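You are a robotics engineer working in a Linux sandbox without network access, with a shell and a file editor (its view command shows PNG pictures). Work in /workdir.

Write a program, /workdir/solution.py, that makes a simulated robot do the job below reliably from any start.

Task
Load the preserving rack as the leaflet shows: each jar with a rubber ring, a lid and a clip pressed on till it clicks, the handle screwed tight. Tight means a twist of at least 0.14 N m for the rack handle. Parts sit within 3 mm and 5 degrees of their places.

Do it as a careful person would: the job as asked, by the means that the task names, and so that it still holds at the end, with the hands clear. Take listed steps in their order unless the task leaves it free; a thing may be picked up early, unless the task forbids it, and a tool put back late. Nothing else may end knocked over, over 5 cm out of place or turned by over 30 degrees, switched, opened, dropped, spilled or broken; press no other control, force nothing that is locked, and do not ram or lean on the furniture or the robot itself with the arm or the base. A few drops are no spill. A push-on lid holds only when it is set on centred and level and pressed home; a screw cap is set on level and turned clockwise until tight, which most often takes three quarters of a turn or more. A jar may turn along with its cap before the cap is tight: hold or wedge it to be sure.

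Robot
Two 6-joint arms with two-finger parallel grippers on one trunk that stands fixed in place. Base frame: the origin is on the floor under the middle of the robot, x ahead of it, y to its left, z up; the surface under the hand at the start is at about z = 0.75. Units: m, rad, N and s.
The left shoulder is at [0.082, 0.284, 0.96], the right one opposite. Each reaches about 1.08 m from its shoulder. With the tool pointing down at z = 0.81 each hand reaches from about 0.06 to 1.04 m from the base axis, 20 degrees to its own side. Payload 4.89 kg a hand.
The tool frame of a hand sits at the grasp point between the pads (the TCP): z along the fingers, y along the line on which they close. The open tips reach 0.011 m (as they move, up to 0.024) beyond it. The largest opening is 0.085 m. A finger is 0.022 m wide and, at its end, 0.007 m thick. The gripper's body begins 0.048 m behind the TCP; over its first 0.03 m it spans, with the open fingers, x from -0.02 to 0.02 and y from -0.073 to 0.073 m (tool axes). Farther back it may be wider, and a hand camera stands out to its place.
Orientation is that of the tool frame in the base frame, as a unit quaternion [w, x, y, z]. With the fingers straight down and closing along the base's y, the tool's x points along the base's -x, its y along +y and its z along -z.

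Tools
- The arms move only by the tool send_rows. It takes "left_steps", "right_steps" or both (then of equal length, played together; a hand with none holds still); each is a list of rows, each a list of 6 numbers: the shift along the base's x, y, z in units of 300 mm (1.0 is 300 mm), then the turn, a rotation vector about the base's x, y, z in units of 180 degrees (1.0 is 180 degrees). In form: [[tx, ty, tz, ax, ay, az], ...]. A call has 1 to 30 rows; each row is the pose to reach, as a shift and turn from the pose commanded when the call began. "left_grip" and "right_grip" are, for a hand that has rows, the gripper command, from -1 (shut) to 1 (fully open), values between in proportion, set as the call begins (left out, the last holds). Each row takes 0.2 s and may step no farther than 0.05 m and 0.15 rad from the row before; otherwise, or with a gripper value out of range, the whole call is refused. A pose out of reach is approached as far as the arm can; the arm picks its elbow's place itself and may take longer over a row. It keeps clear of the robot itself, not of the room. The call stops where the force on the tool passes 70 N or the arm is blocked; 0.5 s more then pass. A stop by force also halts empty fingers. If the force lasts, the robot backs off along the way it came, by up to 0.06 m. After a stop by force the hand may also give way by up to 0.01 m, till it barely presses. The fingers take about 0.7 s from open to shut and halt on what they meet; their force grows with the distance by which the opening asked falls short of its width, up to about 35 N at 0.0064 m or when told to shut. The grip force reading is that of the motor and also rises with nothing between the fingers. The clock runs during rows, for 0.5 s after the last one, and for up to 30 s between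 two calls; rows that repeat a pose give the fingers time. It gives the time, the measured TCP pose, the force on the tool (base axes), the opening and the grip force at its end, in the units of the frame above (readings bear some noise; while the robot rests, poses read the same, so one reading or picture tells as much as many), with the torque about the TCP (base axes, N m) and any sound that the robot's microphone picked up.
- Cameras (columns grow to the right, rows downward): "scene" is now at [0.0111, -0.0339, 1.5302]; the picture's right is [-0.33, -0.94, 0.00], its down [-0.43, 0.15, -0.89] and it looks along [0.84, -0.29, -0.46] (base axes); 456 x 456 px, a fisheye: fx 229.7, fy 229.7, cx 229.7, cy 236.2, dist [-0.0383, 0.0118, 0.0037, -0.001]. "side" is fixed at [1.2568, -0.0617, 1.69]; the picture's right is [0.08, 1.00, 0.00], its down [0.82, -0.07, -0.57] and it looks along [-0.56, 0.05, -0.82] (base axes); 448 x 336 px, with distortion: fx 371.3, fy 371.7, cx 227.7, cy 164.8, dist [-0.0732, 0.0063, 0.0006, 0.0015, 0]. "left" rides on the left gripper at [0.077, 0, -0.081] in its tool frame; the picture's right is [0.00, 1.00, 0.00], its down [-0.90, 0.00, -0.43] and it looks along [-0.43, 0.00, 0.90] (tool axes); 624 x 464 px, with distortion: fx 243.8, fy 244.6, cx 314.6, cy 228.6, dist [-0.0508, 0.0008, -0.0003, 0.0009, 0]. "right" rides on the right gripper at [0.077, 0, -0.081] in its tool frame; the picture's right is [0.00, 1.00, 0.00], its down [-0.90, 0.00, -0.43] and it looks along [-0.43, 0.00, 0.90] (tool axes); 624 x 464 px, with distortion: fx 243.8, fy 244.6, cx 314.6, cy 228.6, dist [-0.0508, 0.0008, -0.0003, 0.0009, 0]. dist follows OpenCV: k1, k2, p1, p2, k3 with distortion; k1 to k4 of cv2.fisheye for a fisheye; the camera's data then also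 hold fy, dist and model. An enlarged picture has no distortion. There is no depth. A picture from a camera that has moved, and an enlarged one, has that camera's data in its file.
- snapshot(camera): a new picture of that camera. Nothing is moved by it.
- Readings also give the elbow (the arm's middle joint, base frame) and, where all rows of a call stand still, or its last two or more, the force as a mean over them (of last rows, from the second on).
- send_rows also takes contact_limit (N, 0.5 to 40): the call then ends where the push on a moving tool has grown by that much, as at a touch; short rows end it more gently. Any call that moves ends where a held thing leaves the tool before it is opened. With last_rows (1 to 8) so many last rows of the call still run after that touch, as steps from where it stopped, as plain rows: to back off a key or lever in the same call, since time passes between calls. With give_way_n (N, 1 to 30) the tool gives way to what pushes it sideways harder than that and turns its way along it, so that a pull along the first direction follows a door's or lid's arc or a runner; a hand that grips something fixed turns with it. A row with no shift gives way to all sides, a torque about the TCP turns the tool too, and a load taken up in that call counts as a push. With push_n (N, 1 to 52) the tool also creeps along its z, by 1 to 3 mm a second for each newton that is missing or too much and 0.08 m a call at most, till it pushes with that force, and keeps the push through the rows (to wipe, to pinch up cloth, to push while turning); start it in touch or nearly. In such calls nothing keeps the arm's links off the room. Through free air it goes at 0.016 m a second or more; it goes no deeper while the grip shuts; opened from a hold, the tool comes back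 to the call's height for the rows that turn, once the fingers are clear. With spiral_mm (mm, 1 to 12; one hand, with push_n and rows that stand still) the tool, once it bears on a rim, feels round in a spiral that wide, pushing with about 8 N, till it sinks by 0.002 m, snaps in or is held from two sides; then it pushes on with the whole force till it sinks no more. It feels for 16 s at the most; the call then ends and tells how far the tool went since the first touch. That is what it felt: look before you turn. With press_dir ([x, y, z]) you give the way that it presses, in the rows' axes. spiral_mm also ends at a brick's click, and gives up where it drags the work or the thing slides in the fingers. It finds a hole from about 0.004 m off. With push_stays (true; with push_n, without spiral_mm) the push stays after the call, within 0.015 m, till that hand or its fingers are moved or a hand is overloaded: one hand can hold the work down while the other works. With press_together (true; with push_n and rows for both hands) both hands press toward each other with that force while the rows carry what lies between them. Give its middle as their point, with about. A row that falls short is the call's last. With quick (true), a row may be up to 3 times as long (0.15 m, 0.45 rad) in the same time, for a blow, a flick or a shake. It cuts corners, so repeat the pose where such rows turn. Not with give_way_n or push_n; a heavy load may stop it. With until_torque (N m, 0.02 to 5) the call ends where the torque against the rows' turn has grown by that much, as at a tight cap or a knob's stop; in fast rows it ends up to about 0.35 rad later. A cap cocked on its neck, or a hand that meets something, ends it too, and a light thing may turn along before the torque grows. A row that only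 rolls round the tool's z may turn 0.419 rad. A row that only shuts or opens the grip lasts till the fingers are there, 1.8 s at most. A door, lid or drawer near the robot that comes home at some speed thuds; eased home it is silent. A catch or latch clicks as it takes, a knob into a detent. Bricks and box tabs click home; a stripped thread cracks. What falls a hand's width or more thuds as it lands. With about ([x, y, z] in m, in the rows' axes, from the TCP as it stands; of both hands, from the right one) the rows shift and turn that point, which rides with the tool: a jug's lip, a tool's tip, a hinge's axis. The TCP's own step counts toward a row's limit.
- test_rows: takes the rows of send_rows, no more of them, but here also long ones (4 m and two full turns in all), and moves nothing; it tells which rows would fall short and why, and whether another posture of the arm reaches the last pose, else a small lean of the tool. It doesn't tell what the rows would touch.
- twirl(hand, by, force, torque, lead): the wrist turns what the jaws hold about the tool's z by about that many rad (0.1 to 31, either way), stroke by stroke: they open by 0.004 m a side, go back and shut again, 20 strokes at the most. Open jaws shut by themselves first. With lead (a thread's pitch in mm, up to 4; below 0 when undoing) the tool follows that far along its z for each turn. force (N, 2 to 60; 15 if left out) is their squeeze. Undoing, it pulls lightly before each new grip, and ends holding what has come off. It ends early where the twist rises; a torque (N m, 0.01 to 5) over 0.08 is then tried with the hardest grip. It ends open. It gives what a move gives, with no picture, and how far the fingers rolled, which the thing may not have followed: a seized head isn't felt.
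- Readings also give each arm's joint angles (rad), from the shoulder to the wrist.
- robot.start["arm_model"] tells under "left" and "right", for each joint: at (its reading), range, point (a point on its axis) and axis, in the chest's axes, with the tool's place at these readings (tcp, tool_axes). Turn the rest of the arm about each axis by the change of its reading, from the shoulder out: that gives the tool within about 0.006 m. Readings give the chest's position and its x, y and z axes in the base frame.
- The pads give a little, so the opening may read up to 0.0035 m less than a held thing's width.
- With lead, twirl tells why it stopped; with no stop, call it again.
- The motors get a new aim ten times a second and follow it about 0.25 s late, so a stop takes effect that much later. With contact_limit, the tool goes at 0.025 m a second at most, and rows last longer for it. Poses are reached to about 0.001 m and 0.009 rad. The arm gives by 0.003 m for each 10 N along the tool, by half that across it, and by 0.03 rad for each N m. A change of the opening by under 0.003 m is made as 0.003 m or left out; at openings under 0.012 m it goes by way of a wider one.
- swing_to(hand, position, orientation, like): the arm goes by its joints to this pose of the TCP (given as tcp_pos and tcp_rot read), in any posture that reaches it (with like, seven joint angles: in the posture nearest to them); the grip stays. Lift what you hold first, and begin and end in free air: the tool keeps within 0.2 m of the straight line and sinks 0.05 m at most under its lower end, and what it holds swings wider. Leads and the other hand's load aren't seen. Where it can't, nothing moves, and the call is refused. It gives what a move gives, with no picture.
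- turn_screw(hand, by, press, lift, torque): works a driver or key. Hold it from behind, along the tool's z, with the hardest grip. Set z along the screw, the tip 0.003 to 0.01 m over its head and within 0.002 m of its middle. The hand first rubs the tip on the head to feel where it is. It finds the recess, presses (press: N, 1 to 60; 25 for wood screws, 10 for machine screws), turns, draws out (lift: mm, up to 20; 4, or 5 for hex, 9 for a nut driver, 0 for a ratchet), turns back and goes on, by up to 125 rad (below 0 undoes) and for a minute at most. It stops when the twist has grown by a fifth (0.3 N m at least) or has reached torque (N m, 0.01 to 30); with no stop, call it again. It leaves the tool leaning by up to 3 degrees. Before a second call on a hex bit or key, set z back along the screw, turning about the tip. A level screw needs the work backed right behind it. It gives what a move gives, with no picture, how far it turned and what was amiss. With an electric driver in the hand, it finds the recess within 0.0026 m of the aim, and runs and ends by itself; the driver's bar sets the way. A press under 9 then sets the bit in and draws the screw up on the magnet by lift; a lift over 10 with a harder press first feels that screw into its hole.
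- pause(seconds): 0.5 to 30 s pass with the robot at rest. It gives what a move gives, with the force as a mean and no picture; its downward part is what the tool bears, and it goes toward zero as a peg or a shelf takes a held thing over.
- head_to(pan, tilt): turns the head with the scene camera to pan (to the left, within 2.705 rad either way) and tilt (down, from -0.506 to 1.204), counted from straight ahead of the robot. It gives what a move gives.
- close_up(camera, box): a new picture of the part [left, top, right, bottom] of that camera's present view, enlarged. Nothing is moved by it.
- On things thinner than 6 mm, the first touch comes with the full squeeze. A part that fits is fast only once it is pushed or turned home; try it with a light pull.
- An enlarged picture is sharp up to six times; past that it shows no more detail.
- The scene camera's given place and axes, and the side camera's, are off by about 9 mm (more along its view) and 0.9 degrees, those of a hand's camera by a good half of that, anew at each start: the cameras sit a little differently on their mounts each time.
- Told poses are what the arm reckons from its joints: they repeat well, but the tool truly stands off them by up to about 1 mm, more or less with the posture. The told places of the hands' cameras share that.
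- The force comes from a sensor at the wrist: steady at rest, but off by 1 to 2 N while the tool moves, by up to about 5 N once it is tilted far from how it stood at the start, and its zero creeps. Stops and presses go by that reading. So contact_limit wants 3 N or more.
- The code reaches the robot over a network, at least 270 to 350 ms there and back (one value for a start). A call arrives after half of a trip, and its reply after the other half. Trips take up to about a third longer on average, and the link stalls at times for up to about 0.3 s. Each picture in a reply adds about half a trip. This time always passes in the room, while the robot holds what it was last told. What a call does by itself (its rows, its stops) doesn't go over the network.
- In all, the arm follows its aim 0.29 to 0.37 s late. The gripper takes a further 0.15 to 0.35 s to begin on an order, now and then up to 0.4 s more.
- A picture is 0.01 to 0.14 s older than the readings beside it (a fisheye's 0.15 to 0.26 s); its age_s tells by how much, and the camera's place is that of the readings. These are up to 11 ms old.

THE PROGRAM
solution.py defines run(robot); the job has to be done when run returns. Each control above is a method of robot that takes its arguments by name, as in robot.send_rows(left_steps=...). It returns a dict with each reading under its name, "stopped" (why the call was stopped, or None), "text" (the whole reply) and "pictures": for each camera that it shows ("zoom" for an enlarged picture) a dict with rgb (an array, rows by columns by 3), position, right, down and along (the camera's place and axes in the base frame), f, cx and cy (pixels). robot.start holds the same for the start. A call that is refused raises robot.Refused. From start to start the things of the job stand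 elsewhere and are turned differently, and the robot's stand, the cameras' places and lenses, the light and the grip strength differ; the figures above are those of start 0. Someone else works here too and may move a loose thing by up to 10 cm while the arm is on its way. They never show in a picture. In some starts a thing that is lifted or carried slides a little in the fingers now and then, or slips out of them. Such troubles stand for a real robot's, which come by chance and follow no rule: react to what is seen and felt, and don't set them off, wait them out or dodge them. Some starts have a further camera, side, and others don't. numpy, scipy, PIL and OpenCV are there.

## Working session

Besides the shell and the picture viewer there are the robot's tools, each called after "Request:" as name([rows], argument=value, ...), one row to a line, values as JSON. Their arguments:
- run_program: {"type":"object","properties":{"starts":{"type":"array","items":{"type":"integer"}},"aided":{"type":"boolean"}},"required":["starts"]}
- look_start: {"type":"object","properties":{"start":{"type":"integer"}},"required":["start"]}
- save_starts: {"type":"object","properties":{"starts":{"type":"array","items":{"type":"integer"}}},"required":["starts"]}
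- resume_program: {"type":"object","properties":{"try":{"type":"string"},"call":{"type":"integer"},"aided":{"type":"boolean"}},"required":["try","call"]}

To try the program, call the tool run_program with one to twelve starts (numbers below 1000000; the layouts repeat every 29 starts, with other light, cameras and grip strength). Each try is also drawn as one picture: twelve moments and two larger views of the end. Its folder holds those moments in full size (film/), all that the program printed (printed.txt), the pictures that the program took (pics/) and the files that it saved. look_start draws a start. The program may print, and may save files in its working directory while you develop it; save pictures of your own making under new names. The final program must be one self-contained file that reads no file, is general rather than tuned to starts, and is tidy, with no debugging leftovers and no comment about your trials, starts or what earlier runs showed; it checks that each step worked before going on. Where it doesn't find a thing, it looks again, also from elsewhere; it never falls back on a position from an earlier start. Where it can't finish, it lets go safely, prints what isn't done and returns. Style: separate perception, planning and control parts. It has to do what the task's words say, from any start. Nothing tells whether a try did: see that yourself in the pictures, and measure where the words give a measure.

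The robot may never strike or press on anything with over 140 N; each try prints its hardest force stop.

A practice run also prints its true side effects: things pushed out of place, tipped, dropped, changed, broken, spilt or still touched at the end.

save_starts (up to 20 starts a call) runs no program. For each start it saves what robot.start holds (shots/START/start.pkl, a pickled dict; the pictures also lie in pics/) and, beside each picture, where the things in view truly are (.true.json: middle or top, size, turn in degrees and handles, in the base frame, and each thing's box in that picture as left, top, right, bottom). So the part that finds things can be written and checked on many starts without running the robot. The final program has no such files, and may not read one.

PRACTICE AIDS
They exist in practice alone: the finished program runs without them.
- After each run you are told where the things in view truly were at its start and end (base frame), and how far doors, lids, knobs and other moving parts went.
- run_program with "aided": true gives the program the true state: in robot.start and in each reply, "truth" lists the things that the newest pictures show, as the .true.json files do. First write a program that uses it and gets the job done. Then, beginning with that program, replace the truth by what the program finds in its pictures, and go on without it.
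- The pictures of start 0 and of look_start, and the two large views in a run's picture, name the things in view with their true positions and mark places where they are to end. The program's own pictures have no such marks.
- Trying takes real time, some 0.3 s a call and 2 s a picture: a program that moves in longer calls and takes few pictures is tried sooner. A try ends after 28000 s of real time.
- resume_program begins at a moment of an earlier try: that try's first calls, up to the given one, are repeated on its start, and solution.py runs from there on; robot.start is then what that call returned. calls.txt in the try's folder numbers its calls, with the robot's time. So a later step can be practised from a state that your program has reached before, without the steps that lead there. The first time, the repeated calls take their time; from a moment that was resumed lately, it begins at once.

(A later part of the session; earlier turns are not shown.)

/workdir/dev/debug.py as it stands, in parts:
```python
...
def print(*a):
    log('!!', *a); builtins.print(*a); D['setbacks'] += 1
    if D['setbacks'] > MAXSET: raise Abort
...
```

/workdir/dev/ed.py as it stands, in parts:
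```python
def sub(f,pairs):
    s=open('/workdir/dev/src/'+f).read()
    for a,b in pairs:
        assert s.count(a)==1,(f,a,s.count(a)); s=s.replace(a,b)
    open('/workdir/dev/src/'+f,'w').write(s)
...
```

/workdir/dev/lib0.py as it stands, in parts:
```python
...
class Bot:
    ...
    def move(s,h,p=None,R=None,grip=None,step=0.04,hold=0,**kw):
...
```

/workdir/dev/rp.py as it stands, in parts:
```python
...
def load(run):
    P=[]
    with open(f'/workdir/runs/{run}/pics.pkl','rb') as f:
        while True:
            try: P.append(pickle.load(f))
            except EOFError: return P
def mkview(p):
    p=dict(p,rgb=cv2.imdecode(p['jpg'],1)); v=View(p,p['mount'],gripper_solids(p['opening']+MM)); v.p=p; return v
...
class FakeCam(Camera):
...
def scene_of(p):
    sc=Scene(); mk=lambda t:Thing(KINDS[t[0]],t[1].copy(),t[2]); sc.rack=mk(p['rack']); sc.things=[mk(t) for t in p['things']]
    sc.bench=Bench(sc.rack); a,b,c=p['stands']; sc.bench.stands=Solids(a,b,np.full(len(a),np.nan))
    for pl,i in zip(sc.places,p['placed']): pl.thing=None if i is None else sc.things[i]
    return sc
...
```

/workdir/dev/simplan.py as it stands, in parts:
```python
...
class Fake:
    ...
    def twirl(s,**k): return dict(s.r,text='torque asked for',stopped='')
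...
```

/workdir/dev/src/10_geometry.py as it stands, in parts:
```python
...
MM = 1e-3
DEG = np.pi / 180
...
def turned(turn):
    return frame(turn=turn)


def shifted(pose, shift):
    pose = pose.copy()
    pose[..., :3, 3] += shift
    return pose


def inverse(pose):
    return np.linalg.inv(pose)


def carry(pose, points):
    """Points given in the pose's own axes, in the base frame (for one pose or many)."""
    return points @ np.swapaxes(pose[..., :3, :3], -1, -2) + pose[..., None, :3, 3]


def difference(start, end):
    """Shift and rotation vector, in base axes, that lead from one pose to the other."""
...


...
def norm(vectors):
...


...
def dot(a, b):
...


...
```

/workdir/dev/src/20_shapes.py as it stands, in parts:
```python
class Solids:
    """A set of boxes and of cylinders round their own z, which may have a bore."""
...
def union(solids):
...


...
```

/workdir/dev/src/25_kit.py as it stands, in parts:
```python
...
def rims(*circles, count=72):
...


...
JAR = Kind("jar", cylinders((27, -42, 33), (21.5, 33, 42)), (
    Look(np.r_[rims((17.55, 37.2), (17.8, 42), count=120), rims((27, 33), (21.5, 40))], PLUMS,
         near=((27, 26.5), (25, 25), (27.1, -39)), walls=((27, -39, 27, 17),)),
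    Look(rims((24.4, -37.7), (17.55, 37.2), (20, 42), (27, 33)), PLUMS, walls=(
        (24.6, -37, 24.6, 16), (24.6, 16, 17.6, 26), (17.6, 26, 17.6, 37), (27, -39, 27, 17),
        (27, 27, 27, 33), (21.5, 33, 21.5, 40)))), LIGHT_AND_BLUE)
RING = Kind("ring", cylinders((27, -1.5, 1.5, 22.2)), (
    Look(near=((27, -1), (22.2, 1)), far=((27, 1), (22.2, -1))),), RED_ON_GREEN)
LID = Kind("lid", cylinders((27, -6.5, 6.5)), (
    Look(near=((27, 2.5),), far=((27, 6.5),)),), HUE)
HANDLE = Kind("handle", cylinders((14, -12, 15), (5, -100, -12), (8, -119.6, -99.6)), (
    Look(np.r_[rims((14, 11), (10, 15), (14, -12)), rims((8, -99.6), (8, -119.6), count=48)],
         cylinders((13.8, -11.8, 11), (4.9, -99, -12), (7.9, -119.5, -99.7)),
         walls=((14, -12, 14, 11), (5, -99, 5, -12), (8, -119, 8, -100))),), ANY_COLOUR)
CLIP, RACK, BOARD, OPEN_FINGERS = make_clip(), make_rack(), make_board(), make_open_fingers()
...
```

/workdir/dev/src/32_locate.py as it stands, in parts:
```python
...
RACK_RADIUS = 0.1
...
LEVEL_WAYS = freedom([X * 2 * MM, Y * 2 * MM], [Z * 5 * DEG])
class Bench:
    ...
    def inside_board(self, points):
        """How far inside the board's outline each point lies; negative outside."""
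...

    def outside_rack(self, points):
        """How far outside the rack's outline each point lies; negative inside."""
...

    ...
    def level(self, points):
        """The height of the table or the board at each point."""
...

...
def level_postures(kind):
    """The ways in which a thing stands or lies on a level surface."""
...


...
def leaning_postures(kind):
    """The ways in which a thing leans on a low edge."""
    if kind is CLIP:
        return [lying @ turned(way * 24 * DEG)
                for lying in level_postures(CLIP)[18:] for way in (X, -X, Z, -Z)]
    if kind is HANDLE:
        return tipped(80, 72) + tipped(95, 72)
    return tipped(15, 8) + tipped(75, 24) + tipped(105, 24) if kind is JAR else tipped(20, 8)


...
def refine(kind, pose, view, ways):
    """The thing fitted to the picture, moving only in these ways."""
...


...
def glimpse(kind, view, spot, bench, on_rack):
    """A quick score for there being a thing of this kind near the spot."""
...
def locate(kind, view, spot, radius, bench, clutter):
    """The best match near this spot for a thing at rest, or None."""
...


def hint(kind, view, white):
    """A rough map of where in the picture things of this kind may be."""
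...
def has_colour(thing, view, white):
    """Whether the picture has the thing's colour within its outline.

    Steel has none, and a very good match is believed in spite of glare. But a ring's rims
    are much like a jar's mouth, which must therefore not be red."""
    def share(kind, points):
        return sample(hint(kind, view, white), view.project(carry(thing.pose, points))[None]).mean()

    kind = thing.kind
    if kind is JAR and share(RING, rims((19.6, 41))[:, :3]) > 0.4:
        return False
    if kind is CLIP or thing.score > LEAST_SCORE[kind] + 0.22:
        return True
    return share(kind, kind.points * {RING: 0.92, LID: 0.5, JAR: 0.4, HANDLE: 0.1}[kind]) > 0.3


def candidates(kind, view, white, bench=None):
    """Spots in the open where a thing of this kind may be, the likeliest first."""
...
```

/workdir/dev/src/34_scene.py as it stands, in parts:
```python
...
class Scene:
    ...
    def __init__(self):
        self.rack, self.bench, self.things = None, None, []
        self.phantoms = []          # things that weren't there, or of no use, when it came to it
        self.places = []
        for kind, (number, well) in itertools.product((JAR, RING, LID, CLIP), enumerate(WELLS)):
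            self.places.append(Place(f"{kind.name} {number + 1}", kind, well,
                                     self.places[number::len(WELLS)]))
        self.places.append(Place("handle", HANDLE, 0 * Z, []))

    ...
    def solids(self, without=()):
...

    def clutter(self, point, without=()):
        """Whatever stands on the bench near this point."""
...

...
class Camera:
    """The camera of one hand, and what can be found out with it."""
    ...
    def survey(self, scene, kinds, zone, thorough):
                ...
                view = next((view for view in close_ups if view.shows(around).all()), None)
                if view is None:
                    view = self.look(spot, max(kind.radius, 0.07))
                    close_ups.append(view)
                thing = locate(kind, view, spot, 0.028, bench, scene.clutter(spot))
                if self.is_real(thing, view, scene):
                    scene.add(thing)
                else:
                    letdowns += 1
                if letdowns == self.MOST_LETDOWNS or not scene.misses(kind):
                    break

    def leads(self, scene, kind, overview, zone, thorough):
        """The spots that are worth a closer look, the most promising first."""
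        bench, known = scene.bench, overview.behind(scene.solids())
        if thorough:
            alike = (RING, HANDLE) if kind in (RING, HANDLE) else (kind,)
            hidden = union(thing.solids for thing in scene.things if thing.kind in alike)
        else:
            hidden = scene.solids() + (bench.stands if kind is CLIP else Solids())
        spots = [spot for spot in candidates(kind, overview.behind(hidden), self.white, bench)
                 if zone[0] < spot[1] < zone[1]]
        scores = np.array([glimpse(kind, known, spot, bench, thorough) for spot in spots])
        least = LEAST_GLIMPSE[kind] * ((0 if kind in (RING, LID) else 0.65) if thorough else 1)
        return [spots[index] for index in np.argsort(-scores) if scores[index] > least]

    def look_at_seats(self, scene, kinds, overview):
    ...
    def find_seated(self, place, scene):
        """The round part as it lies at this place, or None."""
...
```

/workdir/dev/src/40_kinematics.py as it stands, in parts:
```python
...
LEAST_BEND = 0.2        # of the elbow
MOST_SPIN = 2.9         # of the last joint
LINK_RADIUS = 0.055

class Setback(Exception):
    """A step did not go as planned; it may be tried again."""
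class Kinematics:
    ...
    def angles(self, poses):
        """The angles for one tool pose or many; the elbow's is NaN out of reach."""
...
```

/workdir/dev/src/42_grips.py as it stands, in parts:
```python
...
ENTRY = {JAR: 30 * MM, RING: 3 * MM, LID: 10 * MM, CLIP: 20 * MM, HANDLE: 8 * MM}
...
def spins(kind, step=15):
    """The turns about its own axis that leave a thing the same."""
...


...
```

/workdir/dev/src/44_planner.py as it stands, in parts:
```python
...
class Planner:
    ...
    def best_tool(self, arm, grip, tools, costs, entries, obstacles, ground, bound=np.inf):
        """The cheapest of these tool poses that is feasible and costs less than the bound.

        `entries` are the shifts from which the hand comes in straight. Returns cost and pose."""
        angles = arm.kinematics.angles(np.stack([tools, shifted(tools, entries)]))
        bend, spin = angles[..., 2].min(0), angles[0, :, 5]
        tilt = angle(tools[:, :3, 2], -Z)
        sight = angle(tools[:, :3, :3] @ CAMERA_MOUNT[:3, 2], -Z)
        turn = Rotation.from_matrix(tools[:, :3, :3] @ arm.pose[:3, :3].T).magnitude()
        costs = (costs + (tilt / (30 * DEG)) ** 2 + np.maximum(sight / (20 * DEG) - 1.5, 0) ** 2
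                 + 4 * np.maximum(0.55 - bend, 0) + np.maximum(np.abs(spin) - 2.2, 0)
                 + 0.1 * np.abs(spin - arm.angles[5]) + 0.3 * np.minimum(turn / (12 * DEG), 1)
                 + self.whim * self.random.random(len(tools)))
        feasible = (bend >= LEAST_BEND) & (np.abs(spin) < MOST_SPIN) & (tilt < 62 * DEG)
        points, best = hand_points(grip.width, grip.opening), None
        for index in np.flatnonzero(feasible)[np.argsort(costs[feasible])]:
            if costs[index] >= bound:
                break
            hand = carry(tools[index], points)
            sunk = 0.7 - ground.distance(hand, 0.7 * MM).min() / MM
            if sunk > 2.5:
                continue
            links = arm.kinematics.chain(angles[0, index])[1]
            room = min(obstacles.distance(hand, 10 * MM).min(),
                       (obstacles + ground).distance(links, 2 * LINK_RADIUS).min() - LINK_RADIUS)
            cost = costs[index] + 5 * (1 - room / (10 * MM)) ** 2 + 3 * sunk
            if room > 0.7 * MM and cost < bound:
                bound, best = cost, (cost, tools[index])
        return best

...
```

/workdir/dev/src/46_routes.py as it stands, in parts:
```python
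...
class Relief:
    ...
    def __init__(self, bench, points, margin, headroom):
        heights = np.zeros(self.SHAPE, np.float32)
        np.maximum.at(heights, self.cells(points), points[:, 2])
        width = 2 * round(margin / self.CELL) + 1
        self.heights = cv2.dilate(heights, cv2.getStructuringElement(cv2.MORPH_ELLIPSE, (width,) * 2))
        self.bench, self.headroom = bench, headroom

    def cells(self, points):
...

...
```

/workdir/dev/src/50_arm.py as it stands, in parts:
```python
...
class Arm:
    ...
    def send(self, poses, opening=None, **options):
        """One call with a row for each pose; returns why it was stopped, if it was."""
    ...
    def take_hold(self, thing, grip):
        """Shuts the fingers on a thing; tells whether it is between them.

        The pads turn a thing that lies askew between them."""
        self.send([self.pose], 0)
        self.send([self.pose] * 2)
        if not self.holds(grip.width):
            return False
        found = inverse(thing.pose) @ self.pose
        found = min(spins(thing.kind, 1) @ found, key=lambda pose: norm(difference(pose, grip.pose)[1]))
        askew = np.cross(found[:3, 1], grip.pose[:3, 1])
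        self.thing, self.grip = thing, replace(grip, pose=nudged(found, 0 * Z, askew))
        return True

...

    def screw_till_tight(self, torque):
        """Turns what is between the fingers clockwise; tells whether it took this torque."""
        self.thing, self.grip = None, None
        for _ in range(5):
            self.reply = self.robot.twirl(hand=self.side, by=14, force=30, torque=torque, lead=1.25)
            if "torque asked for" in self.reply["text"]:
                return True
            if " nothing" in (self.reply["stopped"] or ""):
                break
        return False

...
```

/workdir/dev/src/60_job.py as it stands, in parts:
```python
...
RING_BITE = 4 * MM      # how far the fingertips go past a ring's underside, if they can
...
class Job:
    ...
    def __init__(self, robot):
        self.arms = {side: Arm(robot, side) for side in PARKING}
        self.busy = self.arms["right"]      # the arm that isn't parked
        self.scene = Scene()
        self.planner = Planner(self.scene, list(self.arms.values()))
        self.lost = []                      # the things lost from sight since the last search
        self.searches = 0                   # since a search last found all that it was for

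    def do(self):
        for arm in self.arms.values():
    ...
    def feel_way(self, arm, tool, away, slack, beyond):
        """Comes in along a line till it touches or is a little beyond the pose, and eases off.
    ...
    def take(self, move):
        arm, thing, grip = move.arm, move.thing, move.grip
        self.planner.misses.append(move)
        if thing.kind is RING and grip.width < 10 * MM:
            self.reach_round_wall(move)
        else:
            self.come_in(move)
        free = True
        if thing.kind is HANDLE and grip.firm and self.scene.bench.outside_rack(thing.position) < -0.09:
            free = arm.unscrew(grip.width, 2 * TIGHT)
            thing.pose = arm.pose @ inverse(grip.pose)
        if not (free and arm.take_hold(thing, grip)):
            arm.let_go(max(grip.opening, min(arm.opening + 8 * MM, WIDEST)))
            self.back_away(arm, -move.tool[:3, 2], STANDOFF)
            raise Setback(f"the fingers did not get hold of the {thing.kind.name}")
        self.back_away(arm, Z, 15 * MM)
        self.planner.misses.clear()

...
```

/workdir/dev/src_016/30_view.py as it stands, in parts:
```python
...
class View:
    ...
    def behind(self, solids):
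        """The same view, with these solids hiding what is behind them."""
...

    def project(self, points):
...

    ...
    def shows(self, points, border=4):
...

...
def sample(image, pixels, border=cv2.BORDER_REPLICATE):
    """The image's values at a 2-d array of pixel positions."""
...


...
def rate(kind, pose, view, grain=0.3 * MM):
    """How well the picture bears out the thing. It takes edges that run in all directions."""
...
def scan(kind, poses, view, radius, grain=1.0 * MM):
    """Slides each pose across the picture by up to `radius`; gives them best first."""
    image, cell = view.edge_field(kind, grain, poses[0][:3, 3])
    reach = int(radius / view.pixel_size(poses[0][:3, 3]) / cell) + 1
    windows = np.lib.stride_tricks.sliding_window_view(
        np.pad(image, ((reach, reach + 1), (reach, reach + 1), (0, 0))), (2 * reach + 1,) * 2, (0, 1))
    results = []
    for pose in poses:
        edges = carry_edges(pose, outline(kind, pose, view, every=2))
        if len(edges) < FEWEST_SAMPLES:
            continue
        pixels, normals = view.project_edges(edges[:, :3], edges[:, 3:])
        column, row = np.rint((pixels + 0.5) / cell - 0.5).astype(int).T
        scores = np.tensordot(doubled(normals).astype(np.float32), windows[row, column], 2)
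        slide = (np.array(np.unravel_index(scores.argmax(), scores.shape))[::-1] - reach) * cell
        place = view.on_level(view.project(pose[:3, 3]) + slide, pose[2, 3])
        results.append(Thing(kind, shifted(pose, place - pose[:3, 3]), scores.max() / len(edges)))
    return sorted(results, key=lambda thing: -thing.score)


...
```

```bash
cd /workdir/dev; cat > e_tmp.py <<'EOF'
from ed import *
sub('40_kinematics.py',[("MOST_SPIN = 2.9         # of the last joint\n","MOST_SWING = 0.88       # of the wrist, lest the hand meet its own arm\nMOST_SPIN = 2.9         # of the last joint\n")])
sub('44_planner.py',[("""        bend, spin = angles[..., 2].min(0), angles[0, :, 5]
""","""        bend, swing, spin = angles[..., 2].min(0), np.abs(angles[..., 4]).max(0), angles[0, :, 5]
"""),
("""        feasible = (bend >= LEAST_BEND) & (np.abs(spin) < MOST_SPIN) & (tilt < 62 * DEG)
""","""        feasible = ((bend >= LEAST_BEND) & (swing < MOST_SWING) & (np.abs(spin) < MOST_SPIN)
                    & (tilt < 62 * DEG))
""")])
sub('32_locate.py',[("""        return [lying @ turned(way * 24 * DEG)
                for lying in level_postures(CLIP)[18:] for way in (X, -X, Z, -Z)]
""","""        upright, lying = level_postures(CLIP)[:18], level_postures(CLIP)[18:]
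        return ([pose @ turned(way * 11 * DEG) for pose in upright for way in (Y, -Y)]
                + [pose @ turned(way * 24 * DEG) for pose in lying for way in (X, -X, Z, -Z)])
"""),
("""    Steel has none, and a very good match is believed in spite of glare. But a ring's rims
    are much like a jar's mouth, which must therefore not be red.\"\"\"""","""    Steel has none, and a very good match is believed in spite of glare. But a ring is much
    like the rim of a jar or a lid, which must therefore not be red.\"\"\""""),
("""    if kind is JAR and share(RING, rims((19.6, 41))[:, :3]) > 0.4:
        return False
""","""    rim = {JAR: (19.6, 41), LID: (24.6, 5)}.get(kind)
    if rim and share(RING, rims(rim)[:, :3]) > 0.4:
        return False
""")])
sub('34_scene.py',[("""        self.phantoms = []          # things that weren't there, or of no use, when it came to it
""","""        self.phantoms = []          # things that weren't there, or of no use, when it came to it
        self.false_leads = []       # spots at which the present search has found nothing
"""),
("""                    letdowns += 1
""","""                    scene.false_leads.append(spot)
                    letdowns += 1
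"""),
("""        return [spots[index] for index in np.argsort(-scores) if scores[index] > least]
""","""        tried = [sum(norm(spot - lead) < 0.03 for lead in scene.false_leads) for spot in spots]
        order = np.argsort(0.06 * np.array(tried) - scores)
        return [spots[index] for index in order if scores[index] > least]
""")])
sub('60_job.py',[("""        else:
            self.searches = 0
""","""        else:
            self.searches, scene.false_leads = 0, []
""")])
EOF
python3 e_tmp.py; python3 build.py debug.py; cat env.py; export OMP_NUM_THREADS=1; python3 - <<'EOF'
exec(open('rp.py').read())
P=load('029_start99'); PI={p['i']:p for p in P}
for i in (107,112,130,152,158):
    p=PI[i]; sc=scene_of(p); v=mkview(p); cam=FakeCam([p])
    c=[np.array(t['centre']) for t in p['truth'] if 'clip' in t['name'] and t['centre'][0]<0.7 and t['centre'][1]<-0.05][0]
    hidden=union(t.solids for t in sc.things if t.kind is CLIP)
    sp=candidates(CLIP,v.behind(hidden),cam.white,sc.bench)
    known=v.behind(sc.solids())
    print(i,c,len(sp),[(k,(s*1e3).round()[:2].tolist(),float(round(glimpse(CLIP,known,s,sc.bench,True),2))) for k,s in enumerate(sp) if norm((s-c)[:2])<0.05])
for p in P:
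    if p['i']>=106 and p['tag']=='survey' and tuple(p['limits'])!=Camera.OVERVIEW_BOX:
        c=[np.array(t['centre']) for t in p['truth'] if 'clip' in t['name'] and t['centre'][0]<0.7 and t['centre'][1]<-0.05]
        v=mkview(p)
        if c and v.shows(c[0],60):
            sc=scene_of(p)
            for d in ((0.01,0.02,-.009),(-.01,-.02,-.009)):
                s=c[0]+d; t=locate(CLIP,v,s,0.028,sc.bench,sc.clutter(s))
                print(p['i'],t and ((t.position-c[0])*1e3,round(t.tilt/DEG),round(t.score,2)))
EOF
```

```text
2303 lines
import sys,glob,pickle,time; sys.path.insert(0,'/workdir/dev')
for f in sorted(glob.glob('/workdir/dev/src/*.py')): exec(compile(open(f).read(),f,'exec'))
from view import loadpics,sheet
from layouts import layout
np.set_printoptions(suppress=True,precision=2,linewidth=170)
def views_of(run,verbose=False):
    P=loadpics(run); M={}
    for h in('left','right'):
        M[h],sc=calibrate([View(p) for p in P if p['hand']==h and p['tag']=='fing'][:3])
        if verbose: d,w=difference(CAMERA_MOUNT,M[h]); print(run,h,d*1e3,w/DEG,round(sc,2))
    out=[]
    for p in P:
        if 'dist' not in p and p['tag']!='fing': v=View(p,M[p['hand']],cover=gripper_solids(.085).grown(.002)); v.p=p; out.append(v)
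    return out,M
def draw(v,things,text='',crop=None):
    im=v.p['rgb'].copy()
    for t in things:
        for u in v.project(carry(t.pose,outline(t.kind,t.pose,v)[:,:3])): cv2.circle(im,tuple(np.rint(u*16).astype(int).tolist()),14,(0,255,0) if t.kind is not LID else (255,0,255),-1,cv2.LINE_AA,4)
    cv2.putText(im,text,(4,20),0,.7,(0,0,255),2); return im
107 [ 0.62 -0.13  0.78] 24 [(13, [627.0, -114.0], 0.3), (16, [635.0, -149.0], 0.3)]
112 [ 0.62 -0.13  0.78] 24 [(6, [630.0, -108.0], 0.25), (13, [627.0, -146.0], 0.26)]
130 [ 0.64 -0.18  0.78] 24 [(12, [627.0, -170.0], 0.35), (18, [645.0, -201.0], 0.33)]
152 [ 0.64 -0.18  0.78] 24 [(4, [642.0, -217.0], 0.13), (9, [627.0, -172.0], 0.24)]
158 [ 0.64 -0.18  0.78] 24 [(10, [629.0, -176.0], 0.4), (17, [645.0, -208.0], 0.31)]
111 (array([-0.21,  0.07,  0.24]), 11, np.float64(0.64))
111 (array([-0.2 ,  0.07,  0.17]), 11, np.float64(0.64))
134 (array([-0.4 ,  1.68, -0.05]), 10, np.float64(0.49))
134 (array([-0.44,  2.65,  1.47]), 9, np.float64(0.45))
159 (array([-0.08, -0.01,  0.89]), 15, np.float64(0.49))
159 (array([-0.25, -0.22,  0.76]), 15, np.float64(0.53))
178 (array([0.41, 1.78, 0.24]), 11, np.float64(0.5))
178 (array([0.42, 1.8 , 0.28]), 11, np.float64(0.5))
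191 (array([-0.48,  1.04,  1.43]), 16, np.float64(0.48))
191 (array([-0.5 ,  1.86,  0.35]), 10, np.float64(0.44))
209 (array([0.04, 0.83, 0.88]), 11, np.float64(0.43))
209 (array([-0.01,  0.28,  1.9 ]), 16, np.float64(0.44))
212 (array([-0.01, -0.19,  0.49]), 16, np.float64(0.5))
212 (array([-0.03,  0.79, -0.39]), 12, np.float64(0.51))
230 (array([-0.32,  1.54,  0.28]), 10, np.float64(0.47))
230 (array([-0.16,  0.67,  1.4 ]), 17, np.float64(0.49))
244 (array([-0.1 ,  0.46,  1.59]), 16, np.float64(0.49))
244 (array([-0.4 , -0.01,  1.18]), 16, np.float64(0.47))
250 (array([0.21, 1.65, 0.5 ]), 11, np.float64(0.49))
250 (array([0.19, 1.59, 0.37]), 11, np.float64(0.49))
```

```bash
cd /workdir/dev; export OMP_NUM_THREADS=1; python3 - <<'EOF'
exec(open('rp.py').read())
import os
T=[];F=[]
for run in sorted(os.listdir('/workdir/runs')):
    if not run.startswith(('029','028')): continue
    for p in load(run):
        if p['tag'] not in('seated','mark') : continue
        sc=scene_of(p); pl=sc.places[p['subject']]
        if pl.kind is not LID: continue
        seat=sc.seat(pl)[:3,3]
        there=any(t['name']=='glass lid' and norm(t['centre']-seat)<.006 for t in p['truth'])
        if p['tag']=='mark' or (there and len(T)>45): continue
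        cam=FakeCam([p]); f=cam.find_seated(pl,sc); v=cam.views[0]
        (T if there else F).append((run,p['i'],f and round(float(f.score),2),f and round(float(sample(hint(RING,v,cam.white),v.project(carry(f.pose,rims((24.6,5))[:,:3]))[None]).mean()),2)))
print(len(T),[t for t in T if not t[2] or t[3]>0.1]); print(len(F),[f for f in F if f[2]])
EOF
```

```text
46 []
22 []
```

```bash
cd /workdir/dev; awk 'length>100 {print FILENAME":"FNR": "$0}' src/*.py; cat src/20_shapes.py | head -110; python3 -m pyflakes --version 2>/dev/null
```

```text
src/20_shapes.py:34:         middles, spans = self.poses[:, :3, 3], dot(np.abs(self.poses[:, :3, :3]), self.halves[:, None])
src/30_view.py:120:         np.pad(image, ((reach, reach + 1), (reach, reach + 1), (0, 0))), (2 * reach + 1,) * 2, (0, 1))
src/30_view.py:225:         results.append((inverse(pose) @ views[0].pose, rate(OPEN_FINGERS, pose, views[0], 0.1 * MM)))
src/32_locate.py:181:         guesses += [guess for guess in scan(kind, poses, view, radius)[:4] if guess.score > 0.15 and (
src/32_locate.py:184:     matches = [refine(kind, guess.pose, view, LEVEL_WAYS[:2 if kind.round and guess.tilt < DEG else 3])
src/44_planner.py:178:             found = self.best_tool(arm, grip, tools, costs, ENTRY[JAR] * Z, obstacles, Solids(), bound)
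src/46_routes.py:17:         self.heights = cv2.dilate(heights, cv2.getStructuringElement(cv2.MORPH_ELLIPSE, (width,) * 2))
src/46_routes.py:25:         return np.maximum(self.heights[self.cells(points)], self.bench.level(points) + self.headroom)
src/46_routes.py:95:             lifts = (needed - 1.5 * np.maximum(np.abs(way - way[:, None]) - 0.02, 0)).max(1) - heights
src/50_arm.py:108:         return bool(self.send(poses, contact_limit=limit)) or norm(self.force - self.free_force) > limit
src/50_arm.py:135:         found = min(spins(thing.kind, 1) @ found, key=lambda pose: norm(difference(pose, grip.pose)[1]))
src/50_arm.py:152:         self.send([shifted(self.pose, shift) for shift in shifts], push_n=force, press_dir=[0, 0, -1])
src/50_arm.py:192:             self.reply = self.robot.twirl(hand=self.side, by=-14, force=30, torque=torque, lead=-1.25)
src/60_job.py:208:             if self.feel_way(arm, shifted(move.tool, outward), away, 4 * MM, RING_BITE) < -RING_BITE / 2:
src/60_job.py:220:         if thing.kind is HANDLE and grip.firm and self.scene.bench.outside_rack(thing.position) < -0.09:


class Solids:
    """A set of boxes and of cylinders round their own z, which may have a bore."""

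    def __init__(self, poses=(), halves=(), bores=()):
        self.poses = np.reshape(poses, (-1, 4, 4))
        self.halves = np.reshape(halves, (-1, 3))
        self.bores = np.array(bores, float)     # radius; negative if solid, NaN for a box
        self.round = ~np.isnan(self.bores)

    def __add__(self, other):
        return Solids(np.r_[self.poses, other.poses], np.r_[self.halves, other.halves],
                      np.r_[self.bores, other.bores])

    def at(self, pose):
        return Solids(pose @ self.poses, self.halves, self.bores)

    def grown(self, margin):
        return Solids(self.poses, self.halves + margin, self.bores - margin)

    def near(self, point, distance):
        keep = norm(self.poses[:, :3, 3] - point) < distance + norm(self.halves)
        return Solids(self.poses[keep], self.halves[keep], self.bores[keep])

    def _local(self, points):
        return (points - self.poses[:, None, :3, 3]) @ self.poses[:, :3, :3]

    def distance(self, points, most=0.03):
        """Signed distance from each point to the nearest solid, capped at `most`."""
        flat = points.reshape(-1, 3)
        result = np.full(len(flat), most)
        low, high = flat.min(0) - most, flat.max(0) + most
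        middles, spans = self.poses[:, :3, 3], dot(np.abs(self.poses[:, :3, :3]), self.halves[:, None])
        near = np.all((middles - spans < high) & (middles + spans > low), axis=1)
        for pose, half, bore in zip(self.poses[near], self.halves[near], self.bores[near]):
            local = np.abs((flat - pose[:3, 3]) @ pose[:3, :3])
            out = local - half
            if not np.isnan(bore):
                radial = np.hypot(local[:, 0], local[:, 1])
                out[:, 0], out[:, 1] = np.maximum(radial - half[0], bore - radial), -1
            inside = np.minimum(np.maximum(np.maximum(out[:, 0], out[:, 1]), out[:, 2]), 0)
            out = np.maximum(out, 0)
            result = np.minimum(result, np.sqrt(np.einsum("ij,ij->i", out, out)) + inside)
        return result.reshape(points.shape[:-1])

    def hide(self, points, eye):
        """Whether a solid lies between each point and the eye."""
        start = self._local(points)
        way = self._local(eye[None]) - start + 1e-12
        ends = np.stack([-self.halves[:, None] - start, self.halves[:, None] - start]) / way
        enter, leave = ends.min(0).max(-1), ends.max(0).min(-1)
        a, b = dot(way[..., :2], way[..., :2]), dot(way[..., :2], start[..., :2])
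        c = dot(start[..., :2], start[..., :2])
        root = np.sqrt(np.maximum(b * b - a * (c - self.halves[:, :1] ** 2), 0))
        enter = np.where(self.round[:, None], np.maximum(enter, (-b - root) / a), enter)
        leave = np.where(self.round[:, None], np.minimum(leave, (-b + root) / a), leave)
        shares = np.stack([np.maximum(enter, 0), np.minimum(leave, 1)])
        in_bore = np.sqrt(np.abs((a * shares + 2 * b) * shares + c)).max(0) < self.bores[:, None]
        return np.any((shares[1] > shares[0]) & ~in_bore, axis=0)

    def surface(self, step):
        """Points all over the solids' surfaces, about a step apart."""
        result = []
        for pose, half, is_round in zip(self.poses, self.halves, self.round):
            if is_round:
                heights = np.linspace(-half[2], half[2], int(2 * half[2] / step) + 2)
                count = max(8, int(2 * np.pi * half[0] / step))
                points = np.concatenate([circle(half[0], z, count)[:, :3] for z in heights])
            else:
                points = grid(*[np.linspace(-h, h, int(2 * h / step) + 2) for h in half])
                points = points[np.any(np.abs(points) > half - 1e-9, axis=1)]
            result.append(carry(pose, points))
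        return np.concatenate(result)


def box(x, y, z):
    """The box between the two limits given for each axis."""
    limits = np.array([x, y, z], float)
    return Solids(frame(limits.mean(1)), np.ptp(limits, axis=1) / 2, [np.nan])


def cylinder(radius, low, high, bore=-1.0):
    return Solids(frame((0, 0, (low + high) / 2)), (radius, radius, (high - low) / 2), [bore])


def union(solids):
    return sum(solids, Solids())


def circle(radius, height, count=72):
    """Edge samples round the z axis: each row holds a point and the tangent there."""
    turn = np.arange(count) * 2 * np.pi / count
    c, s = np.cos(turn), np.sin(turn)
    return np.column_stack([radius * c, radius * s, height + 0 * c, -s, c, 0 * c])


def segment(start, end, step=1.5 * MM):
    """Edge samples along a straight line."""
    start, end = np.array(start, float), np.array(end, float)
    count = max(1, round(norm(end - start) / step))
    points = start + (np.arange(count)[:, None] + 0.5) / count * (end - start)
    return np.column_stack([points, np.tile(unit(end - start), (count, 1))])


def carry_edges(pose, edges):
    return np.column_stack([carry(pose, edges[:, :3]), edges[:, 3:] @ pose[:3, :3].T])
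```

```bash
cd /workdir/dev; cat > e_tmp.py <<'EOF'
from ed import *
sub('20_shapes.py',[("""        middles, spans = self.poses[:, :3, 3], dot(np.abs(self.poses[:, :3, :3]), self.halves[:, None])
""","""        middles = self.poses[:, :3, 3]
        spans = dot(np.abs(self.poses[:, :3, :3]), self.halves[:, None])
""")])
sub('30_view.py',[("""    windows = np.lib.stride_tricks.sliding_window_view(
        np.pad(image, ((reach, reach + 1), (reach, reach + 1), (0, 0))), (2 * reach + 1,) * 2, (0, 1))
""","""    padded = np.pad(image, ((reach, reach + 1), (reach, reach + 1), (0, 0)))
    windows = np.lib.stride_tricks.sliding_window_view(padded, (2 * reach + 1,) * 2, (0, 1))
"""),
("""        results.append((inverse(pose) @ views[0].pose, rate(OPEN_FINGERS, pose, views[0], 0.1 * MM)))
""","""        score = rate(OPEN_FINGERS, pose, views[0], 0.1 * MM)
        results.append((inverse(pose) @ views[0].pose, score))
""")])
sub('32_locate.py',[("""        guesses += [guess for guess in scan(kind, poses, view, radius)[:4] if guess.score > 0.15 and (
            bench.inside_board(guess.position) > -9 * MM if height > bench.table_top
            else bench.inside_board(carry(guess.pose, kind.points)).max() < 6 * MM)]
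    matches = [refine(kind, guess.pose, view, LEVEL_WAYS[:2 if kind.round and guess.tilt < DEG else 3])
               for guess in sorted(guesses, key=lambda thing: -thing.score)[:3]]
""","""        for guess in scan(kind, poses, view, radius)[:4]:
            on_board = bench.inside_board(guess.position) > -9 * MM
            off_board = bench.inside_board(carry(guess.pose, kind.points)).max() < 6 * MM
            if guess.score > 0.15 and (on_board if height > bench.table_top else off_board):
                guesses.append(guess)
    matches = []
    for guess in sorted(guesses, key=lambda thing: -thing.score)[:3]:
        ways = LEVEL_WAYS[:2] if kind.round and guess.tilt < DEG else LEVEL_WAYS
        matches.append(refine(kind, guess.pose, view, ways))
""")])
sub('44_planner.py',[("""            found = self.best_tool(arm, grip, tools, costs, ENTRY[JAR] * Z, obstacles, Solids(), bound)
""","""            found = self.best_tool(arm, grip, tools, costs, ENTRY[JAR] * Z,
                                   obstacles, Solids(), bound)
""")])
sub('46_routes.py',[("""        width = 2 * round(margin / self.CELL) + 1
        self.heights = cv2.dilate(heights, cv2.getStructuringElement(cv2.MORPH_ELLIPSE, (width,) * 2))
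""","""        size = (2 * round(margin / self.CELL) + 1,) * 2
        self.heights = cv2.dilate(heights, cv2.getStructuringElement(cv2.MORPH_ELLIPSE, size))
"""),
("""        return np.maximum(self.heights[self.cells(points)], self.bench.level(points) + self.headroom)
""","""        least = self.bench.level(points) + self.headroom
        return np.maximum(self.heights[self.cells(points)], least)
"""),
("""            lifts = (needed - 1.5 * np.maximum(np.abs(way - way[:, None]) - 0.02, 0)).max(1) - heights
""","""            ramps = needed - 1.5 * np.maximum(np.abs(way - way[:, None]) - 0.02, 0)
            lifts = ramps.max(1) - heights
""")])
sub('50_arm.py',[("""        return bool(self.send(poses, contact_limit=limit)) or norm(self.force - self.free_force) > limit
""","""        stopped = self.send(poses, contact_limit=limit)
        return bool(stopped) or norm(self.force - self.free_force) > limit
"""),
("""        found = inverse(thing.pose) @ self.pose
        found = min(spins(thing.kind, 1) @ found, key=lambda pose: norm(difference(pose, grip.pose)[1]))
""","""        found = min(spins(thing.kind, 1) @ inverse(thing.pose) @ self.pose,
                    key=lambda pose: norm(difference(pose, grip.pose)[1]))
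"""),
("""        self.send([shifted(self.pose, shift) for shift in shifts], push_n=force, press_dir=[0, 0, -1])
""","""        poses = [shifted(self.pose, shift) for shift in shifts]
        self.send(poses, push_n=force, press_dir=[0, 0, -1])
"""),
("""            self.reply = self.robot.twirl(hand=self.side, by=14, force=30, torque=torque, lead=1.25)
""","""            self.twirl(1, torque)
"""),
("""            self.reply = self.robot.twirl(hand=self.side, by=-14, force=30, torque=torque, lead=-1.25)
""","""            self.twirl(-1, torque)
"""),
("""    def screw_till_tight(self, torque):
""","""    def twirl(self, way, torque):
        \"\"\"Makes about two turns along the handle's thread, clockwise if the way is 1.\"\"\"
        try:
            self.reply = self.robot.twirl(hand=self.side, by=14 * way, lead=1.25 * way,
                                          force=30, torque=torque)
        except self.robot.Refused as refusal:
            raise Setback(f"a turn was refused: {refusal}") from refusal

    def screw_till_tight(self, torque):
""")])
sub('60_job.py',[("""            if self.feel_way(arm, shifted(move.tool, outward), away, 4 * MM, RING_BITE) < -RING_BITE / 2:
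                return
""","""            beside = shifted(move.tool, outward)
            if self.feel_way(arm, beside, away, 4 * MM, RING_BITE) < -RING_BITE / 2:
                return
"""),
("""        free = True
        if thing.kind is HANDLE and grip.firm and self.scene.bench.outside_rack(thing.position) < -0.09:
""","""        free, over_stud = True, self.scene.bench.outside_rack(thing.position) < 0.01 - RACK_RADIUS
        if thing.kind is HANDLE and grip.firm and over_stud:
""")])
EOF
python3 e_tmp.py; awk 'length>100 {print FILENAME":"FNR": "$0}' src/*.py; python3 build.py debug.py; export OMP_NUM_THREADS=1; (timeout 280 python3 simplan.py 0 1 2 3 4 5 6 7 8 9 10 11 12 13 14 | tail -16 | cut -c1-150) & (timeout 280 python3 simplan.py 15 16 17 18 19 20 21 22 23 24 25 26 27 28 | tail -16 | cut -c1-150); wait
```

```text
2323 lines
The rack is loaded.
21 Jr4t16>16 Jr3t8>8 Jl3t8>8 Jl5t16>16 Rr1t0>4 Rr1t0>0 Rr1t0>0 Rr1t0>0 Lr5t14>14 Lr3t7>7 Lr3t7>7 Lr10t17>A40 Lr0t0>0 Cl12t30>A60 Cr5t14>14 Cl22t30>A60
The rack is loaded.
22 Jr1t0>0 Jr1t0>0 Jr1t0>0 Jr4t16>16 Rr1t0>0 Rr1t0>0 Rr0t0>0 Rr0t0>0 Lr1t0>0 Lr1t0>0 Lr1t0>0 Lr1t0>0 Cl12t30>A60 Cr0t0>0 Cl12t30>A60 Cr0t0>0 Cl16t0>LA
The rack is loaded.
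23 Jl3t8>8 Jl5t16>16 Jl3t8>8 Jl10t30>A60 Jl1t0>0 Rl0t0>0 Rr1t0>0 Rr0t0>0 Rr1t0>0 Lr4t0>14 Lr4t14>14 Lr3t15>7 Lr3t12>7 Cl3t8>8 Cl12t14>A60 Cr3t8>8 Cl12
The rack is loaded.
24 Jr4t16>16 Jr2t8>8 Jr2t8>8 Jl6t24>24 Rr1t0>0 Rr1t0>0 Rr1t0>0 Rr1t0>0 Lr5t5>14 Lr3t7>7 Lr3t7>7 Lr3t16>7 Cl12t30>A60 Cr5t14>14 Cr17t0>LAY0 Cr12t30>A60
The rack is loaded.
25 Jr1t0>0 Jr1t0>0 Jr1t0>0 Jr4t16>16 Rr1t0>0 Rr1t0>0 Rr0t0>0 Rr0t0>0 Lr1t0>0 Lr1t0>0 Lr1t0>0 Lr0t0>0 Cr12t30>A60 Cr0t0>0 Cl12t30>A60 Cr1t0>0 Cr26t25>L
The rack is loaded.
26 Jl3t8>8 Jr0t0>0 Jl1t0>0 Jl3t8>8 Rl0t0>0 Rr1t0>0 Rr0t0>0 Rr1t0>0 Lr3t7>7 Lr3t7>7 Lr3t7>7 Lr3t7>7 Cl3t8>8 Cl12t30>A60 Cr3t8>8 Cl12t30>A60 Cl0t0>0 Cl2
The rack is loaded.
27 Jr1t0>0 Jr1t0>0 Jl0t0>0 Jl4t16>16 Rr1t0>0 Rr1t0>0 Rr0t0>0 Rr1t0>0 Lr1t0>0 Lr1t0>0 Lr2t8>7 Lr2t19>7 Cl12t30>A60 Cr0t0>0 Cr12t44>A60 Cr0t0>0 Cl17t0>L
The rack is loaded.
28 Jl3t8>8 Jr0t0>0 Jl1t0>0 Jl3t8>8 Rl0t0>0 Rr1t0>0 Rr0t0>0 Rr1t0>0 Ll3t7>7 Lr0t0>0 Lr0t0>0 Lr0t19>0 Cl12t30>A60 Cl3t8>8 Cl12t30>A60 Cr3t8>8 Cl12t30>A6
The rack is loaded.
7 Jr0t0>0 Jr0t0>0 Jr6t24>24 Jl10t30>A60 Jr1t0>0 Rr1t0>0 Rr1t0>0 Rr0t0>0 Rr0t0>0 Lr1t0>0 Lr1t0>0 Lr1t0>0 Lr3t19>7 Cr12t30>A60 Cr0t0>0 Cl12t30>A60 Cr0t0
The rack is loaded.
8 Jr1t0>0 Jr1t0>0 Jl3t8>8 Jr10t30>A60 Jr0t0>0 Rr1t0>0 Rr1t0>0 Rr1t0>0 Rr0t0>0 Lr1t0>0 Lr1t0>0 Lr1t0>0 Lr1t0>0 Cr12t30>A60 Cr3t8>8 Cr12t30>A60 Cr1t0>0 
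The rack is loaded.
9 Jr1t0>0 Jr1t0>0 Jr6t24>24 Jr9t47>A45 Jr1t0>0 Rr1t0>0 Rr1t0>0 Rr0t0>0 Rr0t0>0 Lr1t0>0 Lr1t0>0 Lr0t18>0 Lr3t18>7 Cl12t30>A60 Cr0t0>0 Cl12t30>A60 Cr0t0
The rack is loaded.
10 Jr2t8>8 Jr2t8>8 Jl0t0>0 Jl3t8>8 Rr1t0>0 Rr1t0>0 Rr1t0>0 Rr1t0>0 Lr3t7>7 Lr3t7>7 Lr3t7>7 Lr3t13>7 Cr12t30>A60 Cr3t8>8 Cr12t30>A60 Cr0t0>0 Cl12t30>A6
The rack is loaded.
11 Jr4t16>16 Jr4t16>16 Jl3t8>8 Jl5t16>16 Rr1t0>4 Rr1t0>0 Rr1t0>0 Rr1t0>0 Lr5t7>14 Lr3t7>7 Lr3t7>7 Lr3t14>7 Cl12t30>A60 Cr5t14>14 Cr18t2>LAY20 Cr12t30>
The rack is loaded.
12 Jr2t8>8 Jr2t8>8 Jl0t0>0 Jl3t8>8 Rr1t0>0 Rr1t0>0 Rr1t0>0 Rr1t0>0 Lr3t7>7 Lr3t7>7 Lr3t13>7 Lr7t2>21 Cr12t30>A60 Cr3t8>8 Cl22t30>A60 Cr0t0>0 Cl12t30>A
The rack is loaded.
13 Jr2t8>8 Jr2t8>8 Jl0t0>0 Jl3t8>8 Rr0t0>0 Rr0t0>0 Rr1t0>0 Rr1t0>0 Lr3t7>7 Lr3t7>7 Lr3t7>7 Lr3t17>7 Cr12t30>A60 Cr3t8>8 Cl22t30>A60 Cr1t0>0 Cl22t30>A6
The rack is loaded.
14 Jr2t8>8 Jr0t0>0 Jl0t0>0 Jl3t8>8 Rr1t0>0 Rr1t0>0 Rr1t0>0 Rr1t0>0 Lr3t7>7 Lr3t7>7 Lr3t14>7 Lr3t15>7 Cr12t30>A60 Cr3t8>8 Cl12t30>A60 Cr0t0>0 Cl22t30>A
```

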